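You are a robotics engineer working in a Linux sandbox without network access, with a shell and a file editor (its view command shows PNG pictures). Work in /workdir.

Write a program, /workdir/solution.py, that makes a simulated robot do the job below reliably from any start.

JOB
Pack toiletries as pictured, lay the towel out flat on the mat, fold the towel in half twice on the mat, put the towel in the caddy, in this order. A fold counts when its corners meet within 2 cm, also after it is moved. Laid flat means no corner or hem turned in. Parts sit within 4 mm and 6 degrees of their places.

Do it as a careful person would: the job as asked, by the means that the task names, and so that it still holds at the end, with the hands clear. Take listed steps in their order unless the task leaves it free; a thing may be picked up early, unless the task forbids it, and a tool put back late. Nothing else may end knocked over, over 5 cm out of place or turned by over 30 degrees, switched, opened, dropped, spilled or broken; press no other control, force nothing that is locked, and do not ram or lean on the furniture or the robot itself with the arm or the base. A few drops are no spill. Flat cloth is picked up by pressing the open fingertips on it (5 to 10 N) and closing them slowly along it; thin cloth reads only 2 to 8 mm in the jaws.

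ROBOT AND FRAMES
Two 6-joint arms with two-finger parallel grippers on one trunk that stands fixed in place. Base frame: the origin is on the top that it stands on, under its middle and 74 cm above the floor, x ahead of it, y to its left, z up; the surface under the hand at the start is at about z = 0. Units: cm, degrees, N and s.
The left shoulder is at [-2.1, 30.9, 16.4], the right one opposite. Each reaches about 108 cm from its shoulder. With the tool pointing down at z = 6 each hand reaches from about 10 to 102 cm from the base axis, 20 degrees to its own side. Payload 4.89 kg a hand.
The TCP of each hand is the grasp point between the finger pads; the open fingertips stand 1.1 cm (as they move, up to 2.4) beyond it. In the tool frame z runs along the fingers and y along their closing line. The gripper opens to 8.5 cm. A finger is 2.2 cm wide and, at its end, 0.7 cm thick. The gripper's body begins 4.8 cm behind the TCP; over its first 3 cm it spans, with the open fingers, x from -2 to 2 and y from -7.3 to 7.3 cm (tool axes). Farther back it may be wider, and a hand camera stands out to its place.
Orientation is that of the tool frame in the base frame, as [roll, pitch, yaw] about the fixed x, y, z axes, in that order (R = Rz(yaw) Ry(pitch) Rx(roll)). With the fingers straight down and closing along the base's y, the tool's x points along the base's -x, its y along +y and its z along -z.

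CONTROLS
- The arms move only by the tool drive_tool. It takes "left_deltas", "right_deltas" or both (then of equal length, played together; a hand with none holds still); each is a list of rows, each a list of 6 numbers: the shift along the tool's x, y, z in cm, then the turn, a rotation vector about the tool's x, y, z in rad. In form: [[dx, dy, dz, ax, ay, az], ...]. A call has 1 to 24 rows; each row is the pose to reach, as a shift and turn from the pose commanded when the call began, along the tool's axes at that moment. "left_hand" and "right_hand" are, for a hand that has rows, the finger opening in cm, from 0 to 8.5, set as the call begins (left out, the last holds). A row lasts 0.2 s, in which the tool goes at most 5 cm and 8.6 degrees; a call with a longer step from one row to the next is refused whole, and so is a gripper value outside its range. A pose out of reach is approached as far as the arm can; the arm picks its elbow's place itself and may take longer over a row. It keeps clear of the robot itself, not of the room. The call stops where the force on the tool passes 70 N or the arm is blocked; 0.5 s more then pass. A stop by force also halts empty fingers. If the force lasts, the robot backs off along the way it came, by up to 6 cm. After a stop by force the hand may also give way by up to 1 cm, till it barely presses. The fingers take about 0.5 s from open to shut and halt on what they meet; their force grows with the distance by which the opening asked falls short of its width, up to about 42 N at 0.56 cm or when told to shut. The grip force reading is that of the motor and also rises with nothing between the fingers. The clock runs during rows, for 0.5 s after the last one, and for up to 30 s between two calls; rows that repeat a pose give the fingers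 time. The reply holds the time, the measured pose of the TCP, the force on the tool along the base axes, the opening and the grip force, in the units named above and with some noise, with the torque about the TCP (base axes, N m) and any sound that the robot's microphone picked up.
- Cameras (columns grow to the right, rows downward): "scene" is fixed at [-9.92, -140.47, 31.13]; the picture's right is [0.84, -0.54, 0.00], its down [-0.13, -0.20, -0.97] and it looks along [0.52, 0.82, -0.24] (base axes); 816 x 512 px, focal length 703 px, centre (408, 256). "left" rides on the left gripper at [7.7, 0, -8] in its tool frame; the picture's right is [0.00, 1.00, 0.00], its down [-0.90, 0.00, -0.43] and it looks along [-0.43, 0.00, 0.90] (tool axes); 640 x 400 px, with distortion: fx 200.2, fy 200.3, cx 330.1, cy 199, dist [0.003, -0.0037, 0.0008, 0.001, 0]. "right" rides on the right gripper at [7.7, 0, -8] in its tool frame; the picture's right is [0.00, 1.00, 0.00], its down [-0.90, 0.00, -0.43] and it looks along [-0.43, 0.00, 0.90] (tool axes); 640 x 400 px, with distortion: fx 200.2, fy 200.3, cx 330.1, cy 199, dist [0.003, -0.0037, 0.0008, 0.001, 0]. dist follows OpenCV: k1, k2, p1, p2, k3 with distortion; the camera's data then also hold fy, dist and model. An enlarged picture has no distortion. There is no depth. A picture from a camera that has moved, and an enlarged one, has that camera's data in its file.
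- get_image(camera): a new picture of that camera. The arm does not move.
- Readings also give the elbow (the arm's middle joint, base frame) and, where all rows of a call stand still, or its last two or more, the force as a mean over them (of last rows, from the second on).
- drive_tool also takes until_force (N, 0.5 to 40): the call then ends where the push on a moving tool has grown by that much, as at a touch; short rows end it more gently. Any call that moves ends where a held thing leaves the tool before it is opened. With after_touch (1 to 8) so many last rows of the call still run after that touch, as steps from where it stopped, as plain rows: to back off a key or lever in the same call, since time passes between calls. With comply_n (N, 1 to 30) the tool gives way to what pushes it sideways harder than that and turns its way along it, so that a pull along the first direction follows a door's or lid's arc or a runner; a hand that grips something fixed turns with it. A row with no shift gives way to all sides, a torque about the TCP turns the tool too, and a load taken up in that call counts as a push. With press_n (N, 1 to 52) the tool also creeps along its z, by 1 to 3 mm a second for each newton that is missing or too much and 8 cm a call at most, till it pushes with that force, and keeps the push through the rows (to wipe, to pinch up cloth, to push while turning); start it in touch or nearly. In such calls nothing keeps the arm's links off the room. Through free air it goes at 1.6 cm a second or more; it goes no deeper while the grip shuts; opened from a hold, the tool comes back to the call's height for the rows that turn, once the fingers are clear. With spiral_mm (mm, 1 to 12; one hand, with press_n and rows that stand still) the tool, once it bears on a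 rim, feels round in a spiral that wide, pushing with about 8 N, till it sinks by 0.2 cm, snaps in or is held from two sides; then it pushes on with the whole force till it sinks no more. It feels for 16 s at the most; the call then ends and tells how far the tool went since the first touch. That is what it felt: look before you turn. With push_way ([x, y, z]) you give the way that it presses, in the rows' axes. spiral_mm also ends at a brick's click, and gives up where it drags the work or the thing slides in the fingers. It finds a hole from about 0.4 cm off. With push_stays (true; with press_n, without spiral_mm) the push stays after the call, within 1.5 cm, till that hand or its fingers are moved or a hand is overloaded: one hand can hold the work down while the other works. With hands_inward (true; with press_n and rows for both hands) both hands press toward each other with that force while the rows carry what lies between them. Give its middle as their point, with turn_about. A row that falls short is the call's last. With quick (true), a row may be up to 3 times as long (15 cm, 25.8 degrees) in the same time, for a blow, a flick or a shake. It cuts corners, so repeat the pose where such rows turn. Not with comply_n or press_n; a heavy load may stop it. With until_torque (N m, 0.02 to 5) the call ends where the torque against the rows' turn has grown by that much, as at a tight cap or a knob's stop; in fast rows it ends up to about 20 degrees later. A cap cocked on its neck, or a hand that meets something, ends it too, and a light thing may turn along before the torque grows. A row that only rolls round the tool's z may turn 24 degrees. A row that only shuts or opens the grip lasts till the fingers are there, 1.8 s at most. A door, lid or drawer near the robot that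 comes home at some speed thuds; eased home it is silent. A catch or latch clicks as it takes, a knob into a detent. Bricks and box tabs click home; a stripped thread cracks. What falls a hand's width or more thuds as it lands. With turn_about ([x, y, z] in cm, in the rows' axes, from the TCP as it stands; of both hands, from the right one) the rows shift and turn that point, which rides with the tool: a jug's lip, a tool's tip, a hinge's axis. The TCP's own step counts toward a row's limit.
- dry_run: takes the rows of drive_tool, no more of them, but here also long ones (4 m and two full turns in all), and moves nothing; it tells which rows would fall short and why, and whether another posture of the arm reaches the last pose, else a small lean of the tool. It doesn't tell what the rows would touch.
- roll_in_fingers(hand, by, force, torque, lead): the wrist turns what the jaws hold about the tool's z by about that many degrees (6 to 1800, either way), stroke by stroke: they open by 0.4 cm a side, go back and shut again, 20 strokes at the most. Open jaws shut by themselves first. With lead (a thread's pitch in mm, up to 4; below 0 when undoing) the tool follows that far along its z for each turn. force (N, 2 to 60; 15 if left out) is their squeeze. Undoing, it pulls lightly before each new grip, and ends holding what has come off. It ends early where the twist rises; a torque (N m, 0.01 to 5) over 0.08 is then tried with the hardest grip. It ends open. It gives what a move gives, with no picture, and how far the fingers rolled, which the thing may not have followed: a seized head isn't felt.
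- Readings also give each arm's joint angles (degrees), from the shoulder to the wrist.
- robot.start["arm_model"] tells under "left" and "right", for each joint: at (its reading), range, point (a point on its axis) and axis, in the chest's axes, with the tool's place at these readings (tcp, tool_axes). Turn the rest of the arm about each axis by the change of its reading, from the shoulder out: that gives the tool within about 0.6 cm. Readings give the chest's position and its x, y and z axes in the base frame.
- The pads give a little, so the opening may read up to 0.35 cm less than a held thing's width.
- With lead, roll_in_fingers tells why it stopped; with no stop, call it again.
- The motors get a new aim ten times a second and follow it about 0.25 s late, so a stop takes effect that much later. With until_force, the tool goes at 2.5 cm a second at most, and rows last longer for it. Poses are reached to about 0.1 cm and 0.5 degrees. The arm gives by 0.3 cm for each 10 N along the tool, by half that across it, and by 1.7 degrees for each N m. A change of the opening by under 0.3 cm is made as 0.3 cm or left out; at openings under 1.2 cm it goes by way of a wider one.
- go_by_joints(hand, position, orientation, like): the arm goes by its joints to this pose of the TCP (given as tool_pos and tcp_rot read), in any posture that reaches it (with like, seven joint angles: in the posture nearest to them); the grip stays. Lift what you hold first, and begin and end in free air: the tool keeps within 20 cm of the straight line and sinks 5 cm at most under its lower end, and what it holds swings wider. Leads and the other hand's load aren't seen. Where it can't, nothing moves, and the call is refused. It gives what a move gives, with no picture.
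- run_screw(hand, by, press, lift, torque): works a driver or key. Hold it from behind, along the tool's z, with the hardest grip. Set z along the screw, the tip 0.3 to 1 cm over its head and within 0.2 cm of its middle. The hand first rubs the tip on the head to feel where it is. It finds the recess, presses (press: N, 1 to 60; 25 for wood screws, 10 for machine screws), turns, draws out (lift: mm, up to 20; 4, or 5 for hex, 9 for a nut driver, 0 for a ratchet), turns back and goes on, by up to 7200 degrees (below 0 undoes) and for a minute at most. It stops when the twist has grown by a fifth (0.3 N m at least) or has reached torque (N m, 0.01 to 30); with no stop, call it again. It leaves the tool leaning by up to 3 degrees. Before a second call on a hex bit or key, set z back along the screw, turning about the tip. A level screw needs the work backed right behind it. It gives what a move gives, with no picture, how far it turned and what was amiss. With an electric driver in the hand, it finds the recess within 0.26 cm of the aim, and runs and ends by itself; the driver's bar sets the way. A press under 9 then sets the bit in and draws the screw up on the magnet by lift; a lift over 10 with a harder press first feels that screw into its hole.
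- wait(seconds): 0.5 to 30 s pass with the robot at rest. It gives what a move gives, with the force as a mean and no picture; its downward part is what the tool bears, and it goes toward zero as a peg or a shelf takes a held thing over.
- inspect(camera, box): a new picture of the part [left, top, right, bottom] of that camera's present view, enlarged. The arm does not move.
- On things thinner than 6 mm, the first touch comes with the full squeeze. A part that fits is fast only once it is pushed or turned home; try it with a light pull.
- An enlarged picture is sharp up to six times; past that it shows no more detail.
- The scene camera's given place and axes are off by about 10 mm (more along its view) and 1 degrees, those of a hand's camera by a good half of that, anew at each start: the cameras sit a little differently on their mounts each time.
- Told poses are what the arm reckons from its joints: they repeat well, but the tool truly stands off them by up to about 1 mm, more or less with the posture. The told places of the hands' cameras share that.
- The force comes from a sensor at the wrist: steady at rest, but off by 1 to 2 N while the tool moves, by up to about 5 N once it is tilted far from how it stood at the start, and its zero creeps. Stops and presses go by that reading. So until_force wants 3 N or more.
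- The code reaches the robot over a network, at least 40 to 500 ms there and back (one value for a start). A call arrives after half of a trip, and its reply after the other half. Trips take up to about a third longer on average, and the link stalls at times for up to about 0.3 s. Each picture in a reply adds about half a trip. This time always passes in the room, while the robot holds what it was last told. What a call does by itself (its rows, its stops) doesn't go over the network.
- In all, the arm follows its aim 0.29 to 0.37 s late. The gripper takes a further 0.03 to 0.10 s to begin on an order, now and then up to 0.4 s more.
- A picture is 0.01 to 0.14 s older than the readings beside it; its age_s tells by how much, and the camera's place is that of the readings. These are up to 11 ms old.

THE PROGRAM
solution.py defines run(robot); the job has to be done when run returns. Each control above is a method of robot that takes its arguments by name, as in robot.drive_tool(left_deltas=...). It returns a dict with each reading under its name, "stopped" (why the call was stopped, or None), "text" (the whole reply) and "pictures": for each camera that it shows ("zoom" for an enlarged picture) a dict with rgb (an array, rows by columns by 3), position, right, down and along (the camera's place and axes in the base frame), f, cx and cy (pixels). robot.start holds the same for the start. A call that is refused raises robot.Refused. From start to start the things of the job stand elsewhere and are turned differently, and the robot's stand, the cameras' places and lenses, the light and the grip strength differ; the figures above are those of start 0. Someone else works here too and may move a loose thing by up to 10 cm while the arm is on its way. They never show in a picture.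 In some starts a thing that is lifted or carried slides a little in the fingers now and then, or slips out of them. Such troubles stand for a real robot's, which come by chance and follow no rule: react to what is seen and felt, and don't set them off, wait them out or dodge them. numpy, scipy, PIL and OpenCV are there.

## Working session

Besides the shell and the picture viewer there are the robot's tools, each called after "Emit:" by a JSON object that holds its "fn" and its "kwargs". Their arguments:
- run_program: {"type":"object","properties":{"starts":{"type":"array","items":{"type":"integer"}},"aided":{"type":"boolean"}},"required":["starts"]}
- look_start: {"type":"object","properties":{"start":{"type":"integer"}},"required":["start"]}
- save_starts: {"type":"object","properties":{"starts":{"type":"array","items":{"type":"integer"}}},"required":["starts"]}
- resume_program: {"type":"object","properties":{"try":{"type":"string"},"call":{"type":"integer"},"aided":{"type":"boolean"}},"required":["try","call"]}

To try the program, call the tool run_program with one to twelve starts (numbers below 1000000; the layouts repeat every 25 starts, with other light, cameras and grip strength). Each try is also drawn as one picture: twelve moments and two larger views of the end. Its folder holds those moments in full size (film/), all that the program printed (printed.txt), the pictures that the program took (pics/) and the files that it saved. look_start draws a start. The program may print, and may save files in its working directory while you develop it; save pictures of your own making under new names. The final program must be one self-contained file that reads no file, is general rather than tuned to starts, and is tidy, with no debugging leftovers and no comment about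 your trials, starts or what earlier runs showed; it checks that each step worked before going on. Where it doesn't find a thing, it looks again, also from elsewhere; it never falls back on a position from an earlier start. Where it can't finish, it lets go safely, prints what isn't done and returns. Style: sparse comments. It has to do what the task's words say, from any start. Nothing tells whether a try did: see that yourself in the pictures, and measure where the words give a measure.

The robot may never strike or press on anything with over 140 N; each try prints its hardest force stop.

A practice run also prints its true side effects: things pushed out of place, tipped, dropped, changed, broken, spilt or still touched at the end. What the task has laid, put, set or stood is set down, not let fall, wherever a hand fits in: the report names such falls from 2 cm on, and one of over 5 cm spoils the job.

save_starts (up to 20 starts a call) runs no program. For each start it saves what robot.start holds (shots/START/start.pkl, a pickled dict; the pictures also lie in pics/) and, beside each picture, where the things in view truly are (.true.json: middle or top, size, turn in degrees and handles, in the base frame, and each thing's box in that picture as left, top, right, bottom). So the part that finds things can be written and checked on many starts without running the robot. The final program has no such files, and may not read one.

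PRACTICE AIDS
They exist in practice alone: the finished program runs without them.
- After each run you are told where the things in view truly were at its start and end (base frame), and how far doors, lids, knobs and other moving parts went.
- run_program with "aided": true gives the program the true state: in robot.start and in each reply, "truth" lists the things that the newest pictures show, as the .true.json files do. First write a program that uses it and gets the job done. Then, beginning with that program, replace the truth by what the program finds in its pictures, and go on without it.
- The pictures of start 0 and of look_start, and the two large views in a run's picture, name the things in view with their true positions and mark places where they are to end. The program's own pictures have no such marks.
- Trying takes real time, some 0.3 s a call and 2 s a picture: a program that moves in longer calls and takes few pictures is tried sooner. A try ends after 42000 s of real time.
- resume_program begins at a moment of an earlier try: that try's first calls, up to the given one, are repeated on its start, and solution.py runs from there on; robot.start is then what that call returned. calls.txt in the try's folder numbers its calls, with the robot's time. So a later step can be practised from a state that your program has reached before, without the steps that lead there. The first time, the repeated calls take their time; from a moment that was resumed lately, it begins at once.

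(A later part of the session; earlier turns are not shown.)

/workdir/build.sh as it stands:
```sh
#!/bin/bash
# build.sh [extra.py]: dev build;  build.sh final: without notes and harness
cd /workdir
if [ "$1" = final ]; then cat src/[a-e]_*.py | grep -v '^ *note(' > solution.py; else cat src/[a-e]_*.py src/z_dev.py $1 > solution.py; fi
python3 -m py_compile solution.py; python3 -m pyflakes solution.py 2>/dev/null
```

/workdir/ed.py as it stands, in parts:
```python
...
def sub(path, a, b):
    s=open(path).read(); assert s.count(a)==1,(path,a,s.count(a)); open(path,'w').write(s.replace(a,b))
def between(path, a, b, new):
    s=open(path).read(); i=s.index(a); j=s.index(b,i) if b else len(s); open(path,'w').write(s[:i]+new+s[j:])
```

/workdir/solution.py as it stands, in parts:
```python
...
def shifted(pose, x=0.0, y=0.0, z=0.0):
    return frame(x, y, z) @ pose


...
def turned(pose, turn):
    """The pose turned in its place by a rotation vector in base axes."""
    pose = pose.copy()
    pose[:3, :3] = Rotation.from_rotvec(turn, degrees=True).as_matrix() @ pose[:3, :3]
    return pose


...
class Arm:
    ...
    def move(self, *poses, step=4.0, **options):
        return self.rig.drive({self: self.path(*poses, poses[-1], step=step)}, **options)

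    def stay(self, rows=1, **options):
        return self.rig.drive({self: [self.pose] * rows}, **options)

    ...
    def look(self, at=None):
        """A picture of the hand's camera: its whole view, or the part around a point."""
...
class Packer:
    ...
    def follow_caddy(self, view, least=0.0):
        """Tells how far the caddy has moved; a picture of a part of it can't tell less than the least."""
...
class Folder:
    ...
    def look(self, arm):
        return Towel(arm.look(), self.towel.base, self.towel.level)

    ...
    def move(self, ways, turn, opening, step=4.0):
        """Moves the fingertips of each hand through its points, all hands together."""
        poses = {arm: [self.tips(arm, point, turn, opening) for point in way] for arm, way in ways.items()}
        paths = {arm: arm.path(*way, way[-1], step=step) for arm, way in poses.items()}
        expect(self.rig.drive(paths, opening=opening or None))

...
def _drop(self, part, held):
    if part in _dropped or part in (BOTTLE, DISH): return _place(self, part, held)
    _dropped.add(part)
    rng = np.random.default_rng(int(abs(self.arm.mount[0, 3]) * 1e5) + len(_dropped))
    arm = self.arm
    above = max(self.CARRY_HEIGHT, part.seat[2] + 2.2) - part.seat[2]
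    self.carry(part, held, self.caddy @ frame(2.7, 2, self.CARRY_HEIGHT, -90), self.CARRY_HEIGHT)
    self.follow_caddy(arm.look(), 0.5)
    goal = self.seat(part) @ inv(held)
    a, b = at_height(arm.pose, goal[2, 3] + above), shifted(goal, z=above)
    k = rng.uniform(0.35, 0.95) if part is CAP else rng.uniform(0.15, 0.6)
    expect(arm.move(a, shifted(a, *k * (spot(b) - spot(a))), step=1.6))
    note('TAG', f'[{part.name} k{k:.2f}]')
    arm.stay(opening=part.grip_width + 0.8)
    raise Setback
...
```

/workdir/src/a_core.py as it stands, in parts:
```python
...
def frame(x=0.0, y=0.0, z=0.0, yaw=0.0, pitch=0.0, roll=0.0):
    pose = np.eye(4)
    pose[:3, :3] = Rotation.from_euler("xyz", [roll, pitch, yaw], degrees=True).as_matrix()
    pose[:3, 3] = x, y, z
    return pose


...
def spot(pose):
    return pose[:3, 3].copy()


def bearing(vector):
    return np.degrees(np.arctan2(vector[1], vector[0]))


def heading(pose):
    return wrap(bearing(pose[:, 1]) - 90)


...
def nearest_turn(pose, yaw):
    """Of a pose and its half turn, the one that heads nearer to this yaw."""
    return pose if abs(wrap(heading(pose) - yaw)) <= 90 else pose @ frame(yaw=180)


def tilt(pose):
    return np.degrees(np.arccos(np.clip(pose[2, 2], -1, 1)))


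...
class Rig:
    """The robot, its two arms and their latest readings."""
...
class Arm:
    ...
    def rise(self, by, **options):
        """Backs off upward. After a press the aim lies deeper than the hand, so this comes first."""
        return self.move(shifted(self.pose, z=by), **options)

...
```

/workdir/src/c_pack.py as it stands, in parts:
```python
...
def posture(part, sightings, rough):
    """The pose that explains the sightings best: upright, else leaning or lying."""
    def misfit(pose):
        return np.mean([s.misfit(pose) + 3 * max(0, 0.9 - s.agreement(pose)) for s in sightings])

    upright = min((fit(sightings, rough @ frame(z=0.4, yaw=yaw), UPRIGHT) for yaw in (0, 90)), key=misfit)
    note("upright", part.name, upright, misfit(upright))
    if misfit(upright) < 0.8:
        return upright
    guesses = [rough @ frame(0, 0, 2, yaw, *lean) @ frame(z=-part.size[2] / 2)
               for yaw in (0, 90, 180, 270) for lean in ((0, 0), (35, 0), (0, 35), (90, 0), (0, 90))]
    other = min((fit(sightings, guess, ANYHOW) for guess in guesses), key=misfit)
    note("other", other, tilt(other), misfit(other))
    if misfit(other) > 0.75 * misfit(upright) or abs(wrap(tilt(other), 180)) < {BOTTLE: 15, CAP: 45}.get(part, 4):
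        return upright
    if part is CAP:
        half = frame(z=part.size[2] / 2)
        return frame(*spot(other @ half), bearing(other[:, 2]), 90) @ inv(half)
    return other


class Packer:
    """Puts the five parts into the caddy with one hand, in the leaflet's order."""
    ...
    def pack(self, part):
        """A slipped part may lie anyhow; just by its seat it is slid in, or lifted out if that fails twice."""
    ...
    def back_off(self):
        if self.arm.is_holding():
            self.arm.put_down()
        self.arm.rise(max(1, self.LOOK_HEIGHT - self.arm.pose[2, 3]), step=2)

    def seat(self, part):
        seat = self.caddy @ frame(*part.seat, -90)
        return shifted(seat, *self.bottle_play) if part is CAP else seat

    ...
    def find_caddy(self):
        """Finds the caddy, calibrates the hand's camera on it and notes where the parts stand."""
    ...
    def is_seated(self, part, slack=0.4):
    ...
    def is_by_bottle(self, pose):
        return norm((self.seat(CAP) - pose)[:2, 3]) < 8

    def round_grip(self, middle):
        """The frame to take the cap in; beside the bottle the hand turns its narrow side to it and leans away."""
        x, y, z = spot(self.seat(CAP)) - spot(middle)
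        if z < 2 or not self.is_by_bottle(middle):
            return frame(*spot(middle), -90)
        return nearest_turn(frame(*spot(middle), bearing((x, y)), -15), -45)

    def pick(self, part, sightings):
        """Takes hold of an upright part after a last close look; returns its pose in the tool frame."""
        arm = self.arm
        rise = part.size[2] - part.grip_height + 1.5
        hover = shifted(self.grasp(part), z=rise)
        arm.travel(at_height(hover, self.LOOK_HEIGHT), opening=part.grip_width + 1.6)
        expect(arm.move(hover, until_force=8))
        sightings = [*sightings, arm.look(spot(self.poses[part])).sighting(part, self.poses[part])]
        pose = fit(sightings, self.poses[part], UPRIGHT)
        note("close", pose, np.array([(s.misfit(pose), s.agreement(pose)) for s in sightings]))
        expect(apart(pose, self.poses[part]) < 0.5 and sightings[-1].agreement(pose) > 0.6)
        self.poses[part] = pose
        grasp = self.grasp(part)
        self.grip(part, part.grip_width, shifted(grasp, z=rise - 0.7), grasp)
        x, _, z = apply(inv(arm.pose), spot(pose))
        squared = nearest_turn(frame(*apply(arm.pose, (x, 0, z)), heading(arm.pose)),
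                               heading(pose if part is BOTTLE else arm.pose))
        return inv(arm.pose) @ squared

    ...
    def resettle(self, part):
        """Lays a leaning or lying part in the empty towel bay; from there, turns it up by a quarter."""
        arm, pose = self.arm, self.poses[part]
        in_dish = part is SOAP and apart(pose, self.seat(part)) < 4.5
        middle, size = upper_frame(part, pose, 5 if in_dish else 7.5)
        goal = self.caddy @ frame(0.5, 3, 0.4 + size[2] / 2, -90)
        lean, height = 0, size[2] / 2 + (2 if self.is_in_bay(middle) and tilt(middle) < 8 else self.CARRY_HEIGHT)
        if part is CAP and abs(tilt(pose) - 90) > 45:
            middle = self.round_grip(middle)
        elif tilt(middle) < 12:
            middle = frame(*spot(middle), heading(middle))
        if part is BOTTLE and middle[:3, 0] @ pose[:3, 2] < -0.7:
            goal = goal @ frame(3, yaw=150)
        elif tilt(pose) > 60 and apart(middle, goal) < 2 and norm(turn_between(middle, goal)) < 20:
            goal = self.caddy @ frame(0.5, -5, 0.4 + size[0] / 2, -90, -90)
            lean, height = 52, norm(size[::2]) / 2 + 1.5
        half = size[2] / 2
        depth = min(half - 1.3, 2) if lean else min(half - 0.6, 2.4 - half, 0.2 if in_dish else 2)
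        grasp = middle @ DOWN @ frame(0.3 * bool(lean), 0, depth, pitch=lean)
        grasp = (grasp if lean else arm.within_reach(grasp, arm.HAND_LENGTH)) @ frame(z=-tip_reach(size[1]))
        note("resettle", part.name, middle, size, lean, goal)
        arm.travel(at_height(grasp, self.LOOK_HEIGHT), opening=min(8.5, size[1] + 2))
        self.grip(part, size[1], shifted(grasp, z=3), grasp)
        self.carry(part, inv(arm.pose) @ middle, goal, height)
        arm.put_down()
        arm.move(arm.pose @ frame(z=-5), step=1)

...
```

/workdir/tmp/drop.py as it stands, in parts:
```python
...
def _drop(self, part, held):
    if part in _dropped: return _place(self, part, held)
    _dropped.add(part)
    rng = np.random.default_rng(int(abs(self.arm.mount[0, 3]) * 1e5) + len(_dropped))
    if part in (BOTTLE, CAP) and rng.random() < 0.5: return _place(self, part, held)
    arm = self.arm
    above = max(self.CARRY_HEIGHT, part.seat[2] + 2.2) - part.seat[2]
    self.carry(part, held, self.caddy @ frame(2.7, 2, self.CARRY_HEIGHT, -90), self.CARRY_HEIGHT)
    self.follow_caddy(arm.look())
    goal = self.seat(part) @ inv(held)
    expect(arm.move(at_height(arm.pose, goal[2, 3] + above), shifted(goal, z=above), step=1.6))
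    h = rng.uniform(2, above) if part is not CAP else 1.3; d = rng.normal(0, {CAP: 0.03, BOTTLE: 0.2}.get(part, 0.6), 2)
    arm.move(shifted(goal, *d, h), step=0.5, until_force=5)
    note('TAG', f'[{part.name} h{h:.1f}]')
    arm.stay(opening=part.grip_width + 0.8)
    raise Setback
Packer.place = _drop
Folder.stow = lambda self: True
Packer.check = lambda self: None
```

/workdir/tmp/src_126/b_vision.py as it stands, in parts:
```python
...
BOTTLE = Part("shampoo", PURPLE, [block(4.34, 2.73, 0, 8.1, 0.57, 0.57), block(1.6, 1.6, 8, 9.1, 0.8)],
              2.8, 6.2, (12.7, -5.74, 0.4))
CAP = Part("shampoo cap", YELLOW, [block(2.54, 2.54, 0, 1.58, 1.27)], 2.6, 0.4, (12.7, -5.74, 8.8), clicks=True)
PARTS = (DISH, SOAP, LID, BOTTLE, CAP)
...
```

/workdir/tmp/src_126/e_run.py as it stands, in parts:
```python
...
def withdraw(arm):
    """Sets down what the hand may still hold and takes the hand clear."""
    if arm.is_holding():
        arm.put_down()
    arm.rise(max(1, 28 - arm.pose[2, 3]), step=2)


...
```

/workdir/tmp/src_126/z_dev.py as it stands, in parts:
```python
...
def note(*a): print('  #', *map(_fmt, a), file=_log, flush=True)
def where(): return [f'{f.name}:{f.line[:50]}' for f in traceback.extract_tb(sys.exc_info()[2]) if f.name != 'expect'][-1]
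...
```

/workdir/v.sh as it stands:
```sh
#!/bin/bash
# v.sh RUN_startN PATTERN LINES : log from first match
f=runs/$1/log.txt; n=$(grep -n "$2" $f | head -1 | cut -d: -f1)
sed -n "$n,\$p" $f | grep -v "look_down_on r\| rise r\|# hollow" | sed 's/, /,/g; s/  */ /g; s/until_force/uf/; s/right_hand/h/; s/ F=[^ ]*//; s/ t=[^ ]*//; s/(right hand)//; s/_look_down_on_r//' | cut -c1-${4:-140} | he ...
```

Emit:
{"fn": "run_program", "kwargs": {"starts": [323,307,513,518,522,524,300,302,305,309], "aided": true}}

```text
start 323: the program ran to its end; ended at 336 s after 200 calls; force stops 0; side effects: none; picture: runs/129_start323/film.png
truly, at the start (base frame, cm): caddy middle [36.0, -43.1, 1.6], turned -91.0 degrees; soap dish middle [31.5, -18.5, 1.3], turned -90.0 degrees; pink soap middle [40.0, -18.5, 1.6], turned -85.0 degrees; travel shampoo middle [46.0, -26.6, 5.1], turned 0.0 degrees; soap dish lid middle [48.3, -18.5, 1.5], turned -90.0 degrees; shampoo cap middle [35.0, -26.6, 1.3], turned 90.0 degrees; towel middle [33.5, 29.6, 0.4], its own corners [[16.9, 50.6, 0.4], [22.3, 6.8, 0.4], [49.8, 9.3, 0.4], [43.9, 52.7, 0.1]], 100% lying open; mat top [38.5, 17.0, 0.2], turned -90.0 degrees; caddy top [31.3, -43.0, 0.4], turned -91.0 degrees; caddy leaflet middle [64.6, -32.0, 13.3], turned -90.0 degrees; white toiletry tray middle [40.0, -21.0, 0.6], turned -90.0 degrees
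truly, at the end (base frame, cm): caddy middle [36.2, -43.1, 1.6], turned -91.0 degrees; soap dish middle [48.9, -39.5, 1.3], turned -91.0 degrees; pink soap middle [48.9, -39.4, 2.0], turned -91.0 degrees; travel shampoo middle [48.8, -49.0, 5.1], turned -91.0 degrees; soap dish lid middle [48.9, -39.5, 2.6], turned -91.0 degrees; shampoo cap middle [48.8, -49.0, 9.5], turned 41.0 degrees; towel middle [33.5, 29.6, 0.4], its own corners [[16.9, 50.6, 0.4], [22.3, 6.8, 0.4], [49.8, 9.3, 0.4], [43.9, 52.7, 0.1]], 100% lying open; mat top [38.5, 17.0, 0.2], turned -90.0 degrees; caddy top [31.5, -43.0, 0.4], turned -91.0 degrees; caddy leaflet middle [64.6, -32.0, 13.3], turned -90.0 degrees; mosquito trap middle [47.0, 54.8, 6.9], turned -90.0 degrees; emergency lantern middle [47.3, 66.4, 7.5], turned -90.0 degrees; green lead middle [32.0, 63.8, 0.2]; yellow lead middle [22.5, 60.3, 0.2]; wifi router middle [48.1, 77.8, 7.3], turned -90.0 degrees; white toiletry tray middle [40.0, -21.0, 0.6], turned -90.0 degrees

start 307: the program ran to its end; ended at 463 s after 263 calls; force stops 0; side effects: none; picture: runs/129_start307/film.png
truly, at the start (base frame, cm): caddy middle [36.3, -43.5, 1.6], turned -89.0 degrees; soap dish middle [28.3, -19.2, 1.3], turned -95.0 degrees; pink soap middle [36.8, -19.9, 1.6], turned -90.0 degrees; travel shampoo middle [42.1, -28.5, 5.1], turned -5.0 degrees; soap dish lid middle [45.1, -20.6, 1.5], turned -95.0 degrees; shampoo cap middle [31.1, -27.6, 1.3], turned 85.0 degrees; towel middle [36.8, 28.9, 0.4], its own corners [[23.5, 52.1, 1.0], [22.3, 8.1, 0.4], [49.8, 6.4, 0.4], [50.6, 49.8, 0.5]], 100% lying open; mat top [38.5, 17.0, 0.2], turned -90.0 degrees; caddy top [31.6, -43.6, 0.4], turned -89.0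 degrees; caddy leaflet middle [64.6, -32.0, 13.3], turned -90.0 degrees
truly, at the end (base frame, cm): caddy middle [37.1, -42.9, 1.6], turned -89.0 degrees; soap dish middle [49.8, -38.6, 1.3], turned -89.0 degrees; pink soap middle [49.8, -38.7, 2.0], turned -89.0 degrees; travel shampoo middle [50.0, -48.4, 5.1], turned -89.0 degrees; soap dish lid middle [49.8, -38.6, 2.6], turned 91.0 degrees; shampoo cap middle [50.0, -48.4, 9.5], turned 20.0 degrees; towel middle [36.8, 28.9, 0.4], its own corners [[23.5, 52.1, 1.0], [22.3, 8.1, 0.4], [49.8, 6.4, 0.4], [50.6, 49.8, 0.5]], 100% lying open; mat top [38.5, 17.0, 0.2], turned -90.0 degrees; caddy top [32.4, -43.0, 0.4], turned -89.0 degrees; caddy leaflet middle [64.6, -32.0, 13.3], turned -90.0 degrees; mosquito trap middle [47.0, 54.5, 6.8], turned -90.0 degrees; emergency lantern middle [47.3, 66.4, 7.5], turned -90.0 degrees; green lead middle [32.0, 63.8, 0.2]; yellow lead middle [22.5, 60.3, 0.2]; white toiletry tray middle [36.6, -22.4, 0.6], turned -95.0 degrees; wifi router middle [48.1, 77.8, 7.3], turned -90.0 degrees

start 513: the program ran to its end; ended at 446 s after 215 calls; force stops 0; side effects: none; picture: runs/129_start513/film.png
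truly, at the start (base frame, cm): caddy middle [34.4, -92.1, 1.6], turned -85.0 degrees; soap dish middle [31.5, -68.5, 1.3], turned -90.0 degrees; pink soap middle [40.0, -68.5, 1.6], turned -85.0 degrees; travel shampoo middle [46.0, -76.6, 5.1], turned 0.0 degrees; soap dish lid middle [48.3, -68.5, 1.5], turned -90.0 degrees; shampoo cap middle [35.0, -76.6, 1.3], turned 90.0 degrees; towel middle [31.7, -20.2, 0.4], its own corners [[19.1, 2.9, 0.6], [17.1, -41.0, 0.4], [44.6, -42.6, 0.4], [45.1, 0.7, 0.1]], 100% lying open; mat top [38.5, -33.0, 0.2], turned -90.0 degrees; caddy top [29.7, -92.5, 0.4], turned -85.0 degrees; mosquito trap middle [47.0, 4.6, 6.9], turned -89.0 degrees; white toiletry tray middle [40.0, -71.0, 0.6], turned -90.0 degrees; emergency lantern middle [47.3, 16.4, 7.5], turned -90.0 degrees; wifi router middle [48.1, 27.8, 7.3], turned -90.0 degrees; green lead middle [32.0, 13.8, 0.2]; caddy leaflet middle [64.6, -82.0, 13.3], turned -90.0 degrees
truly, at the end (base frame, cm): caddy middle [34.3, -92.5, 1.6], turned -86.0 degrees; soap dish middle [46.7, -87.6, 1.3], turned -87.0 degrees; travel shampoo middle [47.4, -97.3, 5.1], turned -86.0 degrees; soap dish lid middle [46.7, -87.6, 2.6], turned -87.0 degrees; shampoo cap middle [47.4, -97.3, 9.5], turned 49.0 degrees; towel middle [31.7, -20.2, 0.4], its own corners [[19.1, 2.9, 0.6], [17.1, -41.0, 0.4], [44.6, -42.6, 0.4], [45.1, 0.7, 0.1]], 100% lying open; mat top [38.5, -33.0, 0.2], turned -90.0 degrees; caddy top [29.6, -92.9, 0.4], turned -86.0 degrees; caddy leaflet middle [64.6, -82.0, 13.3], turned -90.0 degrees; charging chart middle [63.9, 39.0, 18.7], turned -90.0 degrees; white toiletry tray middle [40.0, -71.0, 0.6], turned -90.0 degrees

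start 518: the program ran to its end; ended at 454 s after 236 calls; force stops 0; side effects: none; picture: runs/129_start518/film.png
truly, at the start (base frame, cm): caddy middle [35.4, -42.8, 1.6], turned -89.0 degrees; soap dish middle [31.5, -18.5, 1.3], turned -90.0 degrees; pink soap middle [40.0, -18.5, 1.6], turned -85.0 degrees; travel shampoo middle [46.0, -26.6, 5.1], turned 0.0 degrees; soap dish lid middle [48.3, -18.5, 1.5], turned -90.0 degrees; shampoo cap middle [35.0, -26.6, 1.3], turned 90.0 degrees; towel middle [40.7, 28.3, 0.4], its own corners [[27.9, 51.4, 0.3], [26.2, 7.4, 0.4], [53.8, 5.9, 0.4], [54.7, 49.0, 1.9]], 100% lying open; mat top [38.5, 17.0, 0.2], turned -90.0 degrees; caddy top [30.7, -42.9, 0.4], turned -89.0 degrees; caddy leaflet middle [64.4, -32.4, 13.3], turned -90.0 degrees; white toiletry tray middle [40.0, -21.0, 0.6], turned -90.0 degrees
truly, at the end (base frame, cm): caddy middle [35.7, -42.8, 1.6], turned -89.0 degrees; soap dish middle [48.3, -38.8, 1.3], turned -89.0 degrees; pink soap middle [48.5, -38.8, 2.0], turned 90.0 degrees; travel shampoo middle [48.5, -48.4, 5.1], turned -89.0 degrees; soap dish lid middle [48.3, -38.8, 2.6], turned -89.0 degrees; shampoo cap middle [48.5, -48.4, 9.5], turned 91.0 degrees; towel middle [40.7, 28.3, 0.4], its own corners [[27.9, 51.4, 0.3], [26.2, 7.4, 0.4], [53.8, 5.9, 0.4], [54.7, 49.0, 1.9]], 100% lying open; mat top [38.5, 17.0, 0.2], turned -90.0 degrees; caddy top [31.0, -42.9, 0.4], turned -89.0 degrees; caddy leaflet middle [64.4, -32.4, 13.3], turned -90.0 degrees; mosquito trap middle [47.0, 54.5, 6.8], turned -90.0 degrees; emergency lantern middle [47.3, 66.4, 7.5], turned -90.0 degrees; green lead middle [32.0, 63.8, 0.2]; yellow lead middle [22.5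, 60.3, 0.2]; white toiletry tray middle [40.0, -21.0, 0.6], turned -90.0 degrees; wifi router middle [48.1, 77.8, 7.3], turned -90.0 degrees

start 522: the program ran to its end; ended at 345 s after 197 calls; force stops 0; side effects: none; picture: runs/129_start522/film.png
truly, at the start (base frame, cm): caddy middle [33.6, -51.5, 1.6], turned -89.0 degrees; soap dish middle [27.7, -28.7, 1.3], turned -88.0 degrees; pink soap middle [36.2, -28.4, 1.6], turned -83.0 degrees; travel shampoo middle [42.4, -36.4, 5.1], turned 2.0 degrees; soap dish lid middle [44.5, -28.2, 1.5], turned -88.0 degrees; shampoo cap middle [31.4, -36.7, 1.3], turned 92.0 degrees; towel middle [37.8, 19.6, 0.4], its own corners [[24.6, 42.9, 0.8], [23.2, -1.1, 0.4], [50.7, -3.1, 0.4], [50.7, 39.8, 1.3]], 100% lying open; mat top [38.5, 7.0, 0.2], turned -90.0 degrees; caddy top [28.9, -51.6, 0.4], turned -89.0 degrees; caddy leaflet middle [64.6, -42.0, 13.3], turned -90.0 degrees; white toiletry tray middle [36.3, -30.9, 0.6], turned -88.0 degrees
truly, at the end (base frame, cm): caddy middle [33.6, -51.7, 1.6], turned -89.0 degrees; soap dish middle [46.3, -47.4, 1.3], turned -89.0 degrees; travel shampoo middle [46.5, -57.1, 5.1], turned -89.0 degrees; soap dish lid middle [46.3, -47.4, 2.6], turned -89.0 degrees; shampoo cap middle [46.5, -57.1, 9.5], turned 6.0 degrees; towel middle [37.8, 19.6, 0.4], its own corners [[24.6, 42.9, 0.8], [23.2, -1.1, 0.4], [50.7, -3.1, 0.4], [50.7, 39.8, 1.3]], 100% lying open; mat top [38.5, 7.0, 0.2], turned -90.0 degrees; caddy top [28.9, -51.8, 0.4], turned -89.0 degrees; caddy leaflet middle [64.6, -42.0, 13.3], turned -90.0 degrees; mosquito trap middle [46.9, 44.6, 6.8], turned -91.0 degrees; white toiletry tray middle [36.3, -30.9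, 0.6], turned -88.0 degrees

start 524: the program ran to its end; ended at 970 s after 507 calls; force stops 0; side effects: none; picture: runs/129_start524/film.png
truly, at the start (base frame, cm): caddy middle [34.4, -61.9, 1.6], turned -93.0 degrees; soap dish middle [29.7, -38.5, 1.3], turned -90.0 degrees; pink soap middle [38.2, -38.5, 1.6], turned -85.0 degrees; travel shampoo middle [44.3, -46.5, 5.1], turned 0.0 degrees; soap dish lid middle [46.5, -38.4, 1.5], turned -90.0 degrees; shampoo cap middle [33.3, -46.6, 1.3], turned 90.0 degrees; towel middle [37.8, 11.1, 0.5], its own corners [[23.9, 33.9, 0.9], [24.3, -10.3, 0.4], [51.9, -10.5, 0.4], [49.6, 30.0, 0.4]], 100% lying open; mat top [38.5, -3.0, 0.2], turned -90.0 degrees; caddy top [29.7, -61.7, 0.4], turned -93.0 degrees
truly, at the end (base frame, cm): caddy middle [35.3, -63.2, 1.6], turned -96.0 degrees; soap dish middle [48.4, -60.6, 1.3], turned -96.0 degrees; pink soap middle [48.3, -60.6, 2.0], turned 84.0 degrees; travel shampoo middle [47.4, -70.3, 5.1], turned -96.0 degrees; soap dish lid middle [48.4, -60.6, 2.6], turned -96.0 degrees; shampoo cap middle [45.6, -65.9, 3.9], turned 83.0 degrees; towel middle [37.8, 11.1, 0.5], its own corners [[23.9, 33.9, 0.9], [24.3, -10.3, 0.4], [51.9, -10.5, 0.4], [49.6, 30.0, 0.4]], 100% lying open; mat top [38.5, -3.0, 0.2], turned -90.0 degrees; caddy top [30.6, -62.7, 0.4], turned -96.0 degrees; caddy leaflet middle [64.6, -52.0, 13.3], turned -90.0 degrees; white toiletry tray middle [38.3, -41.0, 0.6], turned -90.0 degrees; emergency lantern middle [47.3, 46.4, 7.5], turned -90.0 degrees; wifi router middle [48.1, 57.8, 7.3], turned -90.0 degrees; light switch rocker middle [73.5, -85.0, 45.3], turned to 7.0 degrees (shut -7.0, open 7.0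); charging chart middle [63.8, 69.0, 18.7], turned -90.0 degrees; green small plug middle [34.2, 58.5, 0.5], turned 0.0 degrees
truly, parts that move: light switch rocker turns from -7 (shut) to 7 (open) degrees: 7 at the start, 7 to 7 on the way, 7 at the end
Not done: packing the toiletries; laying out, folding and stowing the towel (the shampoo cap would not go into its place).

start 300: the program ran to its end; ended at 554 s after 286 calls; force stops 0; side effects: none; picture: runs/129_start300/film.png
truly, at the start (base frame, cm): caddy middle [29.4, -91.4, 1.6], turned -90.0 degrees; soap dish middle [29.2, -68.5, 1.3], turned -92.0 degrees; pink soap middle [37.7, -68.8, 1.6], turned -87.0 degrees; travel shampoo middle [43.5, -77.0, 5.1], turned -2.0 degrees; soap dish lid middle [46.0, -69.0, 1.5], turned -92.0 degrees; shampoo cap middle [32.5, -76.7, 1.3], turned 88.0 degrees; towel middle [33.1, -20.3, 0.4], its own corners [[21.3, 3.8, 0.3], [17.3, -40.1, 0.5], [44.6, -43.6, 0.4], [48.3, -0.3, 0.3]], 100% lying open; mat top [38.5, -33.0, 0.2], turned -90.0 degrees; caddy top [24.7, -91.4, 0.4], turned -90.0 degrees; mosquito trap middle [47.0, 4.5, 6.8], turned -90.0 degrees; white toiletry tray middle [37.7, -71.3, 0.6], turned -92.0 degrees; emergency lantern middle [47.3, 16.4, 7.5], turned -90.0 degrees; green lead middle [32.0, 13.8, 0.2]; yellow lead middle [22.5, 10.3, 0.2]; wifi router middle [48.1, 27.8, 7.3], turned -90.0 degrees; caddy leaflet middle [64.6, -82.0, 13.3], turned -90.0 degrees
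truly, at the end (base frame, cm): caddy middle [29.6, -91.5, 1.6], turned -90.0 degrees; soap dish middle [42.3, -87.8, 1.3], turned -90.0 degrees; pink soap middle [42.3, -87.9, 2.0], turned -91.0 degrees; travel shampoo middle [42.3, -97.4, 5.1], turned -90.0 degrees; soap dish lid middle [42.3, -87.8, 2.6], turned -90.0 degrees; shampoo cap middle [42.3, -97.4, 9.5], turned -103.0 degrees; towel middle [33.1, -20.3, 0.4], its own corners [[21.3, 3.8, 0.3], [17.3, -40.1, 0.5], [44.6, -43.6, 0.4], [48.3, -0.3, 0.3]], 100% lying open; mat top [38.5, -33.0, 0.2], turned -90.0 degrees; caddy top [24.9, -91.5, 0.4], turned -90.0 degrees; caddy leaflet middle [64.6, -82.0, 13.3], turned -90.0 degrees; battery pack middle [47.1, 61.2, 6.9], turned -90.0 degrees; light switch rocker middle [73.5, -115.0, 45.3], turned to 7.0 degrees (shut -7.0, open 7.0); charging chart middle [63.9, 39.0, 18.7], turned -90.0 degrees; white toiletry tray middle [37.7, -71.3, 0.6], turned -92.0 degrees
truly, parts that move: light switch rocker turns from -7 (shut) to 7 (open) degrees: 7 at the start, 7 to 7 on the way, 7 at the end

start 302: the program ran to its end; ended at 728 s after 367 calls; force stops 0; side effects: none; picture: runs/129_start302/film.png
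truly, at the start (base frame, cm): caddy middle [32.4, -62.6, 1.6], turned -88.0 degrees; soap dish middle [29.8, -39.4, 1.3], turned -90.0 degrees; pink soap middle [38.3, -39.4, 1.6], turned -85.0 degrees; travel shampoo middle [44.3, -47.5, 5.1], turned 0.0 degrees; soap dish lid middle [46.6, -39.4, 1.5], turned -90.0 degrees; shampoo cap middle [33.3, -47.5, 1.3], turned 90.0 degrees; towel middle [38.0, 10.5, 0.4], its own corners [[29.3, 35.7, 0.7], [20.0, -7.4, 0.4], [46.8, -14.0, 0.4], [54.9, 29.1, 1.0]], 100% lying open; mat top [38.5, -3.0, 0.2], turned -90.0 degrees; caddy top [27.7, -62.7, 0.4], turned -88.0 degrees
truly, at the end (base frame, cm): caddy middle [32.5, -62.7, 1.6], turned -88.0 degrees; soap dish middle [45.1, -58.3, 1.3], turned -88.0 degrees; pink soap middle [45.2, -58.2, 2.0], turned -87.0 degrees; travel shampoo middle [45.3, -67.9, 5.1], turned -88.0 degrees; soap dish lid middle [45.1, -58.3, 2.6], turned 92.0 degrees; shampoo cap middle [45.3, -67.9, 9.5], turned -43.0 degrees; towel middle [38.0, 10.5, 0.4], its own corners [[29.3, 35.7, 0.7], [20.0, -7.4, 0.4], [46.8, -14.0, 0.4], [54.9, 29.1, 1.0]], 100% lying open; mat top [38.5, -3.0, 0.2], turned -90.0 degrees; caddy top [27.8, -62.9, 0.4], turned -88.0 degrees; caddy leaflet middle [64.6, -52.0, 13.3], turned -90.0 degrees; light switch rocker middle [73.5, -85.0, 45.3], turned to 7.0 degrees (shut -7.0, open 7.0); emergency lantern middle [47.3, 46.4, 7.5], turned -90.0 degrees; wifi router middle [48.1, 57.8, 7.3], turned -90.0 degrees; charging chart middle [63.8, 69.0, 18.7], turned -90.0 degrees; green small plug middle [34.2, 58.5, 0.5], turned 0.0 degrees; mosquito trap middle [46.2, 35.5, 6.9], turned -87.0 degrees
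truly, parts that move: light switch rocker turns from -7 (shut) to 7 (open) degrees: 7 at the start, 7 to 7 on the way, 7 at the end

start 305: the program ran to its end; ended at 417 s after 235 calls; force stops 0; side effects: none; picture: runs/129_start305/film.png
truly, at the start (base frame, cm): caddy middle [36.5, -41.8, 1.6], turned -90.0 degrees; soap dish middle [31.5, -18.5, 1.3], turned -90.0 degrees; pink soap middle [40.0, -18.5, 1.6], turned -85.0 degrees; travel shampoo middle [46.0, -26.6, 5.1], turned 0.0 degrees; soap dish lid middle [48.3, -18.5, 1.5], turned -90.0 degrees; shampoo cap middle [35.0, -26.6, 1.3], turned 90.0 degrees; towel middle [32.9, 29.8, 0.4], its own corners [[20.5, 53.7, 0.5], [17.4, 9.7, 0.5], [44.8, 6.7, 0.4], [47.3, 49.9, 0.4]], 100% lying open; mat top [38.5, 17.0, 0.2], turned -90.0 degrees; caddy top [31.8, -41.8, 0.4], turned -90.0 degrees; caddy leaflet middle [64.7, -31.9, 13.3], turned -90.0 degrees; white toiletry tray middle [40.0, -21.0, 0.6], turned -90.0 degrees
truly, at the end (base frame, cm): caddy middle [36.4, -42.3, 1.6], turned -90.0 degrees; soap dish middle [49.1, -38.5, 1.3], turned -90.0 degrees; pink soap middle [49.1, -38.7, 2.0], turned -90.0 degrees; travel shampoo middle [49.1, -48.1, 5.1], turned -90.0 degrees; soap dish lid middle [49.1, -38.5, 2.6], turned -90.0 degrees; shampoo cap middle [49.1, -48.1, 9.5], turned -25.0 degrees; towel middle [32.9, 29.8, 0.4], its own corners [[20.5, 53.7, 0.5], [17.4, 9.7, 0.5], [44.8, 6.7, 0.4], [47.3, 49.9, 0.4]], 100% lying open; mat top [38.5, 17.0, 0.2], turned -90.0 degrees; caddy top [31.7, -42.2, 0.4], turned -90.0 degrees; caddy leaflet middle [64.7, -31.9, 13.3], turned -90.0 degrees; mosquito trap middle [47.0, 54.5, 6.8], turned -90.0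 degrees; emergency lantern middle [47.3, 66.4, 7.5], turned -90.0 degrees; green lead middle [32.0, 63.8, 0.2]; yellow lead middle [22.5, 60.3, 0.2]; white toiletry tray middle [40.0, -21.0, 0.6], turned -90.0 degrees; wifi router middle [48.1, 77.8, 7.3], turned -90.0 degrees

start 309: the program ran to its end; ended at 592 s after 327 calls; force stops 0; side effects: none; picture: runs/129_start309/film.png
truly, at the start (base frame, cm): caddy middle [33.4, -92.8, 1.6], turned -93.0 degrees; soap dish middle [28.5, -68.5, 1.3], turned -91.0 degrees; pink soap middle [37.0, -68.7, 1.6], turned -86.0 degrees; travel shampoo middle [42.8, -76.9, 5.1], turned -1.0 degrees; soap dish lid middle [45.3, -68.9, 1.5], turned -91.0 degrees; shampoo cap middle [31.8, -76.7, 1.3], turned 89.0 degrees; towel middle [42.1, -21.4, 0.4], its own corners [[27.9, 1.2, 0.3], [28.6, -43.0, 0.4], [56.2, -43.2, 0.4], [54.9, 0.8, 0.8]], 100% lying open; mat top [38.5, -33.0, 0.2], turned -90.0 degrees; caddy top [28.7, -92.5, 0.4], turned -93.0 degrees; mosquito trap middle [46.7, 4.7, 6.8], turned -93.0 degrees; emergency lantern middle [47.3, 16.4, 7.5], turned -90.0 degrees; green lead middle [32.0, 13.8, 0.2]; white toiletry tray middle [37.0, -71.2, 0.6], turned -91.0 degrees; wifi router middle [48.1, 27.8, 7.3], turned -90.0 degrees; yellow lead middle [22.5, 10.3, 0.2]
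truly, at the end (base frame, cm): caddy middle [33.5, -92.9, 1.6], turned -93.0 degrees; soap dish middle [46.4, -89.8, 1.3], turned -94.0 degrees; travel shampoo middle [45.8, -99.4, 5.1], turned -93.0 degrees; soap dish lid middle [46.4, -89.8, 2.6], turned 86.0 degrees; shampoo cap middle [45.8, -99.4, 9.5], turned -51.0 degrees; towel middle [42.1, -21.4, 0.4], its own corners [[27.9, 1.2, 0.3], [28.6, -43.0, 0.4], [56.2, -43.2, 0.4], [54.9, 0.8, 0.8]], 100% lying open; mat top [38.5, -33.0, 0.2], turned -90.0 degrees; caddy top [28.8, -92.6, 0.4], turned -93.0 degrees; caddy leaflet middle [64.3, -81.9, 13.3], turned -90.0 degrees; charging chart middle [63.9, 39.0, 18.7], turned -90.0 degrees; white toiletry tray middle [37.0, -71.2, 0.6], turned -91.0 degrees
```

```bash
cd /workdir && python3 s2.py 129 | cut -c1-520;  ./v.sh 129_start524 "TAG .shampoo cap" 150 150 | grep -v "^w\|seated\| slide r\|upright\|put_down\|carry\|pink" | head -48
```

```text
300: [soap k0.30] SB@42:_drop SB@57:make_room [dish lid k0.38] SB@92:_drop SB@106:pack SB@156:pick [shampoo cap k0.79] SB@171:_drop SB@188:make_room SB@204:pack SB@220:pack SB@236:pack SB@252:pack
302: SB@22:pack [soap k0.56] SB@56:_drop SB@67:pack SB@78:pack STOP@89 SB@89:carry SB@100:pack [dish lid k0.49] SB@117:_drop SB@131:pack SB@145:pack SB@159:pack SB@173:pack [shampoo cap k0.58] SB@233:_drop SB@247:pack SB@263:pack SB@288:place SB@308:pack
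305: [soap k0.31] SB@42:_drop SB@69:pick [dish lid k0.33] SB@85:_drop SB@99:pack [shampoo cap k0.57] SB@156:_drop SB@172:pack SB@188:pack
307: [soap k0.56] SB@44:_drop SB@55:pack SB@66:pack SB@80:pack [dish lid k0.47] SB@115:_drop SB@129:pack SB@143:pack SB@157:pack [shampoo cap k0.70] SB@215:_drop SB@229:pack
309: [soap k0.54] SB@42:_drop SB@53:pack SB@64:pack SB@78:pack [dish lid k0.45] SB@113:_drop SB@127:pack SB@141:pack SB@157:pack SB@171:pack [shampoo cap k0.78] SB@229:_drop SB@245:pack SB@261:pack SB@277:pack SB@293:pack
323: [soap k0.41] SB@43:_drop [dish lid k0.39] SB@78:_drop SB@94:pack [shampoo cap k0.55] SB@152:_drop SB@166:pack
513: [soap k0.21] SB@42:_drop SB@57:make_room [dish lid k0.33] SB@92:_drop SB@108:pack [shampoo cap k0.63] SB@165:_drop SB@181:pack
518: [soap k0.31] SB@42:_drop SB@58:pack SB@74:pack SB@91:make_room [dish lid k0.19] SB@126:_drop SB@141:make_room [shampoo cap k0.42] SB@201:_drop
522: [soap k0.54] SB@43:_drop [dish lid k0.19] SB@60:_drop SB@75:make_room [shampoo cap k0.57] SB@132:_drop SB@146:pack REACH@160 SB@162:pack
524: SB@22:pack [soap k0.42] SB@56:_drop SB@70:pack SB@84:pack SB@101:make_room [dish lid k0.59] SB@136:_drop SB@152:pack [shampoo cap k0.55] SB@209:_drop SB@224:make_room SB@239:make_room SB@256:make_room SB@271:make_room SB@286:make_room SB@303:make_room SB@320:make_room SB@335:make_room SB@350:make_room SB@365:make_room SB@380:make_room SB@395:make_room SB@410:make_room SB@427:make_room SB@442:make_room SB@457:make_room SB@472:make_room SB@489:make_room SB@504:make_room # UNFINISHED the shampoo cap would not go 
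 # TAG [shampoo cap k0.55]
209 _drop r p=[42.63,-64.9,13.63] r=[-179.9,0.3,86.4] o=3.4 g=0.1 {'h': 3.4} 
 = shampoo cap [44.7,-64.3,4.0] 85.0 89
 # SETBACK _drop:raise Setback
 # other [ 43.96 -64.31 3.91 -49. ] 93.53 0.28
 # agree 0.88
 # resettle shampoo cap [ 44.74 -64.39 3.86 -5.47] [1.58 2.54 2.54] 0 [ 35.22 -59.01 1.67 -93.78]
217 resettle r p=[44.69,-64.44,14.54] r=[-179.8,0.2,174.2] o=4.52 g=0.0 {'h': 4.5} 
218 grip r p=[44.73,-64.42,10.76] r=[-179.7,0.2,174.6] o=4.52 g=0.3 {'uf': 6} STOP row 2 : touch 
 = travel shampoo [46.8,-68.5,5.0] -94.0 0
219 grip r p=[44.72,-64.45,10.74] r=[-179.6,0.2,174.6] o=4.52 g=0.1 {'press_n': 6} 
 # blocked [-0.1 -1. ]
 = travel shampoo [46.8,-68.5,5.1] -94.0 0
 # slide [ 44.74 -64.39 3.86 -5.47] 0.00 [ 44.5 -66.88 3.86 -5.47]
 = caddy [34.6,-62.9,1.6] -95.0 0
 = soap dish [47.6,-60.2,1.3] -95.0 0
 = travel shampoo [46.8,-70.1,5.2] -95.0 5
 = soap dish lid [47.6,-60.2,2.6] -95.0 0
 = shampoo cap [44.7,-65.9,4.1] 84.0 89
 # SETBACK make_room:raise Setback
 = caddy [34.6,-63.0,1.6] -95.0 0
 = travel shampoo [46.8,-69.9,5.1] -95.0 0
 = shampoo cap [44.8,-65.6,3.9] 83.0 89
 # other [ 45.52 -65.71 3.79 -81.85] 85.29 0.38
 # agree 0.88
 # resettle shampoo cap [ 44.74 -65.62 3.86 -6.99] [1.58 2.54 2.54] 0 [ 35.44 -60.04 1.67 -95.64]
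232 resettle r p=[44.77,-65.69,14.51] r=[179.9,-0.1,172.8] o=4.6 g=0.1 {'h': 4.5} 
233 grip r p=[44.7,-65.62,6.9] r=[-179.7,0.3,173.3] o=4.6 g=0.0 {'uf': 6} STOP row 3 : touch 
 = caddy [34.7,-63.0,1.6] -95.0 0
 = soap dish [47.6,-60.3,1.3] -95.0 0
 = travel shampoo [46.8,-70.0,5.1] -95.0 0
 = soap dish lid [47.6,-60.3,2.6] -95.0 0
234 grip r p=[44.71,-65.63,6.89] r=[-179.5,0.4,173.3] o=4.6 g=0.1 {'press_n': 6} 
 # blocked [0.12 0.99]
 # slide [ 44.74 -65.62 3.86 -6.99] 0.00 [ 45.04 -63.14 3.86 -6.99]
 = shampoo cap [44.8,-65.6,3.9] 84.0 89
 = soap dish [47.7,-60.2,1.3] -95.0 0
 = travel shampoo [46.9,-69.9,5.1] -95.0 0
 = soap dish lid [47.7,-60.2,2.6] -95.0 0
 = shampoo cap [44.9,-65.6,3.9] 86.0 90
 # SETBACK make_room:raise Setback
 # other [ 45.56 -65.65 3.8 173.4 ] 80.13 0.83
 # agree 0.83
 # other [ 44.02 -65.36 4.47 -3.34] 98.71 0.81
 # agree 0.78
 # resettle shampoo cap [ 44.78 -65.58 3.94 -5.37] [1.58 2.54 2.54] 0 [ 35.51 -60.02 1.67 -95.59]
249 resettle r p=[44.85,-65.63,14.53] r=[-179.9,0.0,174.7] o=4.52 g=0.1 {'h': 4.5} 
250 grip r p=[44.79,-65.61,10.77] r=[-179.9,0.0,174.7] o=4.52 g=0.0 {'uf': 6} STOP row 2 : touch 
```

```bash
cd /workdir && cat > tmp/e.py <<'EOF'
from ed import *
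between(P, "    def round_grip(", "    def pick(", '''    def round_grip(self, middle, size):
        """The frame to take the cap in and its size there; by the bottle the hand is edge-on and leans away."""
        x, y, z = spot(self.seat(CAP)) - spot(middle)
        lying = size[2] > CAP.size[2]
        yaw = heading(middle) if lying else -90
        if z < 2 or not self.is_by_bottle(middle):
            return frame(*spot(middle), yaw), size
        quarters = round((bearing((x, y)) - yaw) / 90)
        yaw = yaw + 90 * quarters if lying else bearing((x, y))
        return nearest_turn(frame(*spot(middle), yaw, -15), -45), size[[1, 0, 2]] if quarters % 2 else size

''')
sub(P, """        if part is CAP and abs(tilt(pose) - 90) > 45:
            middle = self.round_grip(middle)
""", """        if part is CAP:
            middle, size = self.round_grip(middle, size)
""")
EOF
PYTHONPATH=. python3 tmp/e.py; sed -n '/def resettle/,/def place/p' src/c_pack.py; cat tmp/bc.py; cat runs/129_start524/calls.txt | sed -n 205,214p | cut -c1-150
```

```text
    def resettle(self, part):
        """Lays a leaning or lying part in the empty towel bay; from there, turns it up by a quarter."""
        arm, pose = self.arm, self.poses[part]
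        in_dish = part is SOAP and apart(pose, self.seat(part)) < 4.5
        middle, size = upper_frame(part, pose, 5 if in_dish else 7.5)
        goal = self.caddy @ frame(0.5, 3, 0.4 + size[2] / 2, -90)
        lean, height = 0, size[2] / 2 + (2 if self.is_in_bay(middle) and tilt(middle) < 8 else self.CARRY_HEIGHT)
        if part is CAP:
            middle, size = self.round_grip(middle, size)
        elif tilt(middle) < 12:
            middle = frame(*spot(middle), heading(middle))
        if part is BOTTLE and middle[:3, 0] @ pose[:3, 2] < -0.7:
            goal = goal @ frame(3, yaw=150)
        elif tilt(pose) > 60 and apart(middle, goal) < 2 and norm(turn_between(middle, goal)) < 20:
            goal = self.caddy @ frame(0.5, -5, 0.4 + size[0] / 2, -90, -90)
            lean, height = 52, norm(size[::2]) / 2 + 1.5
        half = size[2] / 2
        depth = min(half - 1.3, 2) if lean else min(half - 0.6, 2.4 - half, 0.2 if in_dish else 2)
        grasp = middle @ DOWN @ frame(0.3 * bool(lean), 0, depth, pitch=lean)
        grasp = (grasp if lean else arm.within_reach(grasp, arm.HAND_LENGTH)) @ frame(z=-tip_reach(size[1]))
        note("resettle", part.name, middle, size, lean, goal)
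        arm.travel(at_height(grasp, self.LOOK_HEIGHT), opening=min(8.5, size[1] + 2))
        self.grip(part, size[1], shifted(grasp, z=3), grasp)
        self.carry(part, inv(arm.pose) @ middle, goal, height)
        arm.put_down()
        arm.move(arm.pose @ frame(z=-5), step=1)

    def place(self, part, held):
_pack = Packer.pack
Packer.pack = lambda self, part: _pack(self, part) if part in (BOTTLE, CAP) else None
Folder.run = lambda self: None
Packer.check = lambda self: None
205 377.1 s drive_tool
206 380.6 s drive_tool
207 380.6 s inspect
208 383.6 s drive_tool
209 385.5 s drive_tool
210 386.6 s drive_tool
211 388.4 s drive_tool
212 388.5 s inspect
213 390.6 s drive_tool
214 390.7 s inspect
```

```bash
cd /workdir && cat > tmp/rc.py <<'EOF'
def dev_run(robot):
    rig = Rig(robot); p = Packer(rig.right); rig.right.rise(10); p.find_caddy()
    if abs(heading(p.caddy)) > 90: p.caddy = p.caddy @ frame(yaw=180)
    p.handled = set(PARTS); p.poses = {k: p.seat(k) for k in PARTS}; p.is_seated(BOTTLE)
    for _ in range(10):
        try:
            p.pack(CAP); break
        except Setback:
            note("SETBACK", where()); p.back_off()
    withdraw(rig.right)
EOF
./build.sh tmp/rc.py; echo
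```

```text
(no output)
```

Emit:
{"fn": "resume_program", "kwargs": {"try": "129_start524", "call": 209, "aided": true}}

```text
start 524: the program ran to its end; ended at 539 s after 87 calls; force stops 0; side effects: none; picture: runs/130_start524/film.png
truly, at the start (base frame, cm): caddy middle [34.4, -61.9, 1.6], turned -93.0 degrees; soap dish middle [29.7, -38.5, 1.3], turned -90.0 degrees; pink soap middle [38.2, -38.5, 1.6], turned -85.0 degrees; travel shampoo middle [44.3, -46.5, 5.1], turned 0.0 degrees; soap dish lid middle [46.5, -38.4, 1.5], turned -90.0 degrees; shampoo cap middle [33.3, -46.6, 1.3], turned 90.0 degrees; towel middle [37.8, 11.1, 0.5], its own corners [[23.9, 33.9, 0.9], [24.3, -10.3, 0.4], [51.9, -10.5, 0.4], [49.6, 30.0, 0.4]], 100% lying open; mat top [38.5, -3.0, 0.2], turned -90.0 degrees; caddy top [29.7, -61.7, 0.4], turned -93.0 degrees
truly, at the end (base frame, cm): caddy middle [34.5, -62.0, 1.6], turned -94.0 degrees; soap dish middle [47.4, -58.9, 1.3], turned -93.0 degrees; pink soap middle [47.4, -59.0, 2.0], turned 87.0 degrees; travel shampoo middle [46.9, -68.6, 5.1], turned -94.0 degrees; soap dish lid middle [47.4, -58.9, 2.6], turned -93.0 degrees; shampoo cap middle [46.9, -68.6, 9.5], turned -8.0 degrees; towel middle [37.8, 11.1, 0.5], its own corners [[23.9, 33.9, 0.9], [24.3, -10.3, 0.4], [51.9, -10.5, 0.4], [49.6, 30.0, 0.4]], 100% lying open; mat top [38.5, -3.0, 0.2], turned -90.0 degrees; caddy top [29.9, -61.7, 0.4], turned -94.0 degrees; light switch rocker middle [73.5, -85.0, 45.3], turned to 7.0 degrees (shut -7.0, open 7.0); caddy leaflet middle [64.6, -52.0, 13.3], turned -90.0 degrees; emergency lantern middle [47.3, 46.4, 7.5], turned -90.0 degrees; wifi router middle [48.1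, 57.8, 7.3], turned -90.0 degrees; green small plug middle [34.2, 58.5, 0.5], turned 0.0 degrees; charging chart middle [63.8, 69.0, 18.7], turned -90.0 degrees; green wide plug middle [29.8, 58.7, 0.5], turned 0.0 degrees
truly, parts that move: light switch rocker turns from -7 (shut) to 7 (open) degrees: 7 at the start, 7 to 7 on the way, 7 at the end
```

```bash
cd /workdir && cp -r src tmp/src_130 && sed -e 's/Folder.stow = lambda self: True/Folder.run = lambda self: None/' -e '/Packer.check/d' -e 's/if part in (BOTTLE, CAP) and rng.random() < 0.5/if part is CAP/' tmp/drop.py > tmp/drop2.py && python3 - <<'EOF'
s=open('/workdir/tmp/drop2.py').read()
s=s.replace("    self.follow_caddy(arm.look())\n","""    self.follow_caddy(arm.look(), 0.5)
    if part is BOTTLE and rng.random() < 0.5:
        arm.move(turned(shifted(arm.pose, *rng.uniform(-3, 3, 2)), (*rng.normal(0, 12, 2), 0)), step=1.6)
        note('TAG', '[bottle in bay]'); arm.stay(opening=part.grip_width + 3); raise Setback
""")
open('/workdir/tmp/drop2.py','w').write(s)
EOF
./build.sh tmp/drop2.py; tail -28 solution.py
```

```text
def FAIL(): _fails[0] -= 1; return _fails[0] >= 0
def CAPFIT(packer, held):
    v = View(packer.arm, SPY.last['pictures']['zoom']); pose = packer.arm.pose @ held
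    f = fit([v.sighting(CAP, pose)], pose, ON_LEVEL)
    return np.r_[spot(pose), spot(f) - spot(pose)]
_place = Packer.place
_dropped = set()
def _drop(self, part, held):
    if part in _dropped: return _place(self, part, held)
    _dropped.add(part)
    rng = np.random.default_rng(int(abs(self.arm.mount[0, 3]) * 1e5) + len(_dropped))
    if part is CAP: return _place(self, part, held)
    arm = self.arm
    above = max(self.CARRY_HEIGHT, part.seat[2] + 2.2) - part.seat[2]
    self.carry(part, held, self.caddy @ frame(2.7, 2, self.CARRY_HEIGHT, -90), self.CARRY_HEIGHT)
    self.follow_caddy(arm.look(), 0.5)
    if part is BOTTLE and rng.random() < 0.5:
        arm.move(turned(shifted(arm.pose, *rng.uniform(-3, 3, 2)), (*rng.normal(0, 12, 2), 0)), step=1.6)
        note('TAG', '[bottle in bay]'); arm.stay(opening=part.grip_width + 3); raise Setback
    goal = self.seat(part) @ inv(held)
    expect(arm.move(at_height(arm.pose, goal[2, 3] + above), shifted(goal, z=above), step=1.6))
    h = rng.uniform(2, above) if part is not CAP else 1.3; d = rng.normal(0, {CAP: 0.03, BOTTLE: 0.2}.get(part, 0.6), 2)
    arm.move(shifted(goal, *d, h), step=0.5, until_force=5)
    note('TAG', f'[{part.name} h{h:.1f}]')
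    arm.stay(opening=part.grip_width + 0.8)
    raise Setback
Packer.place = _drop
Folder.run = lambda self: None
```

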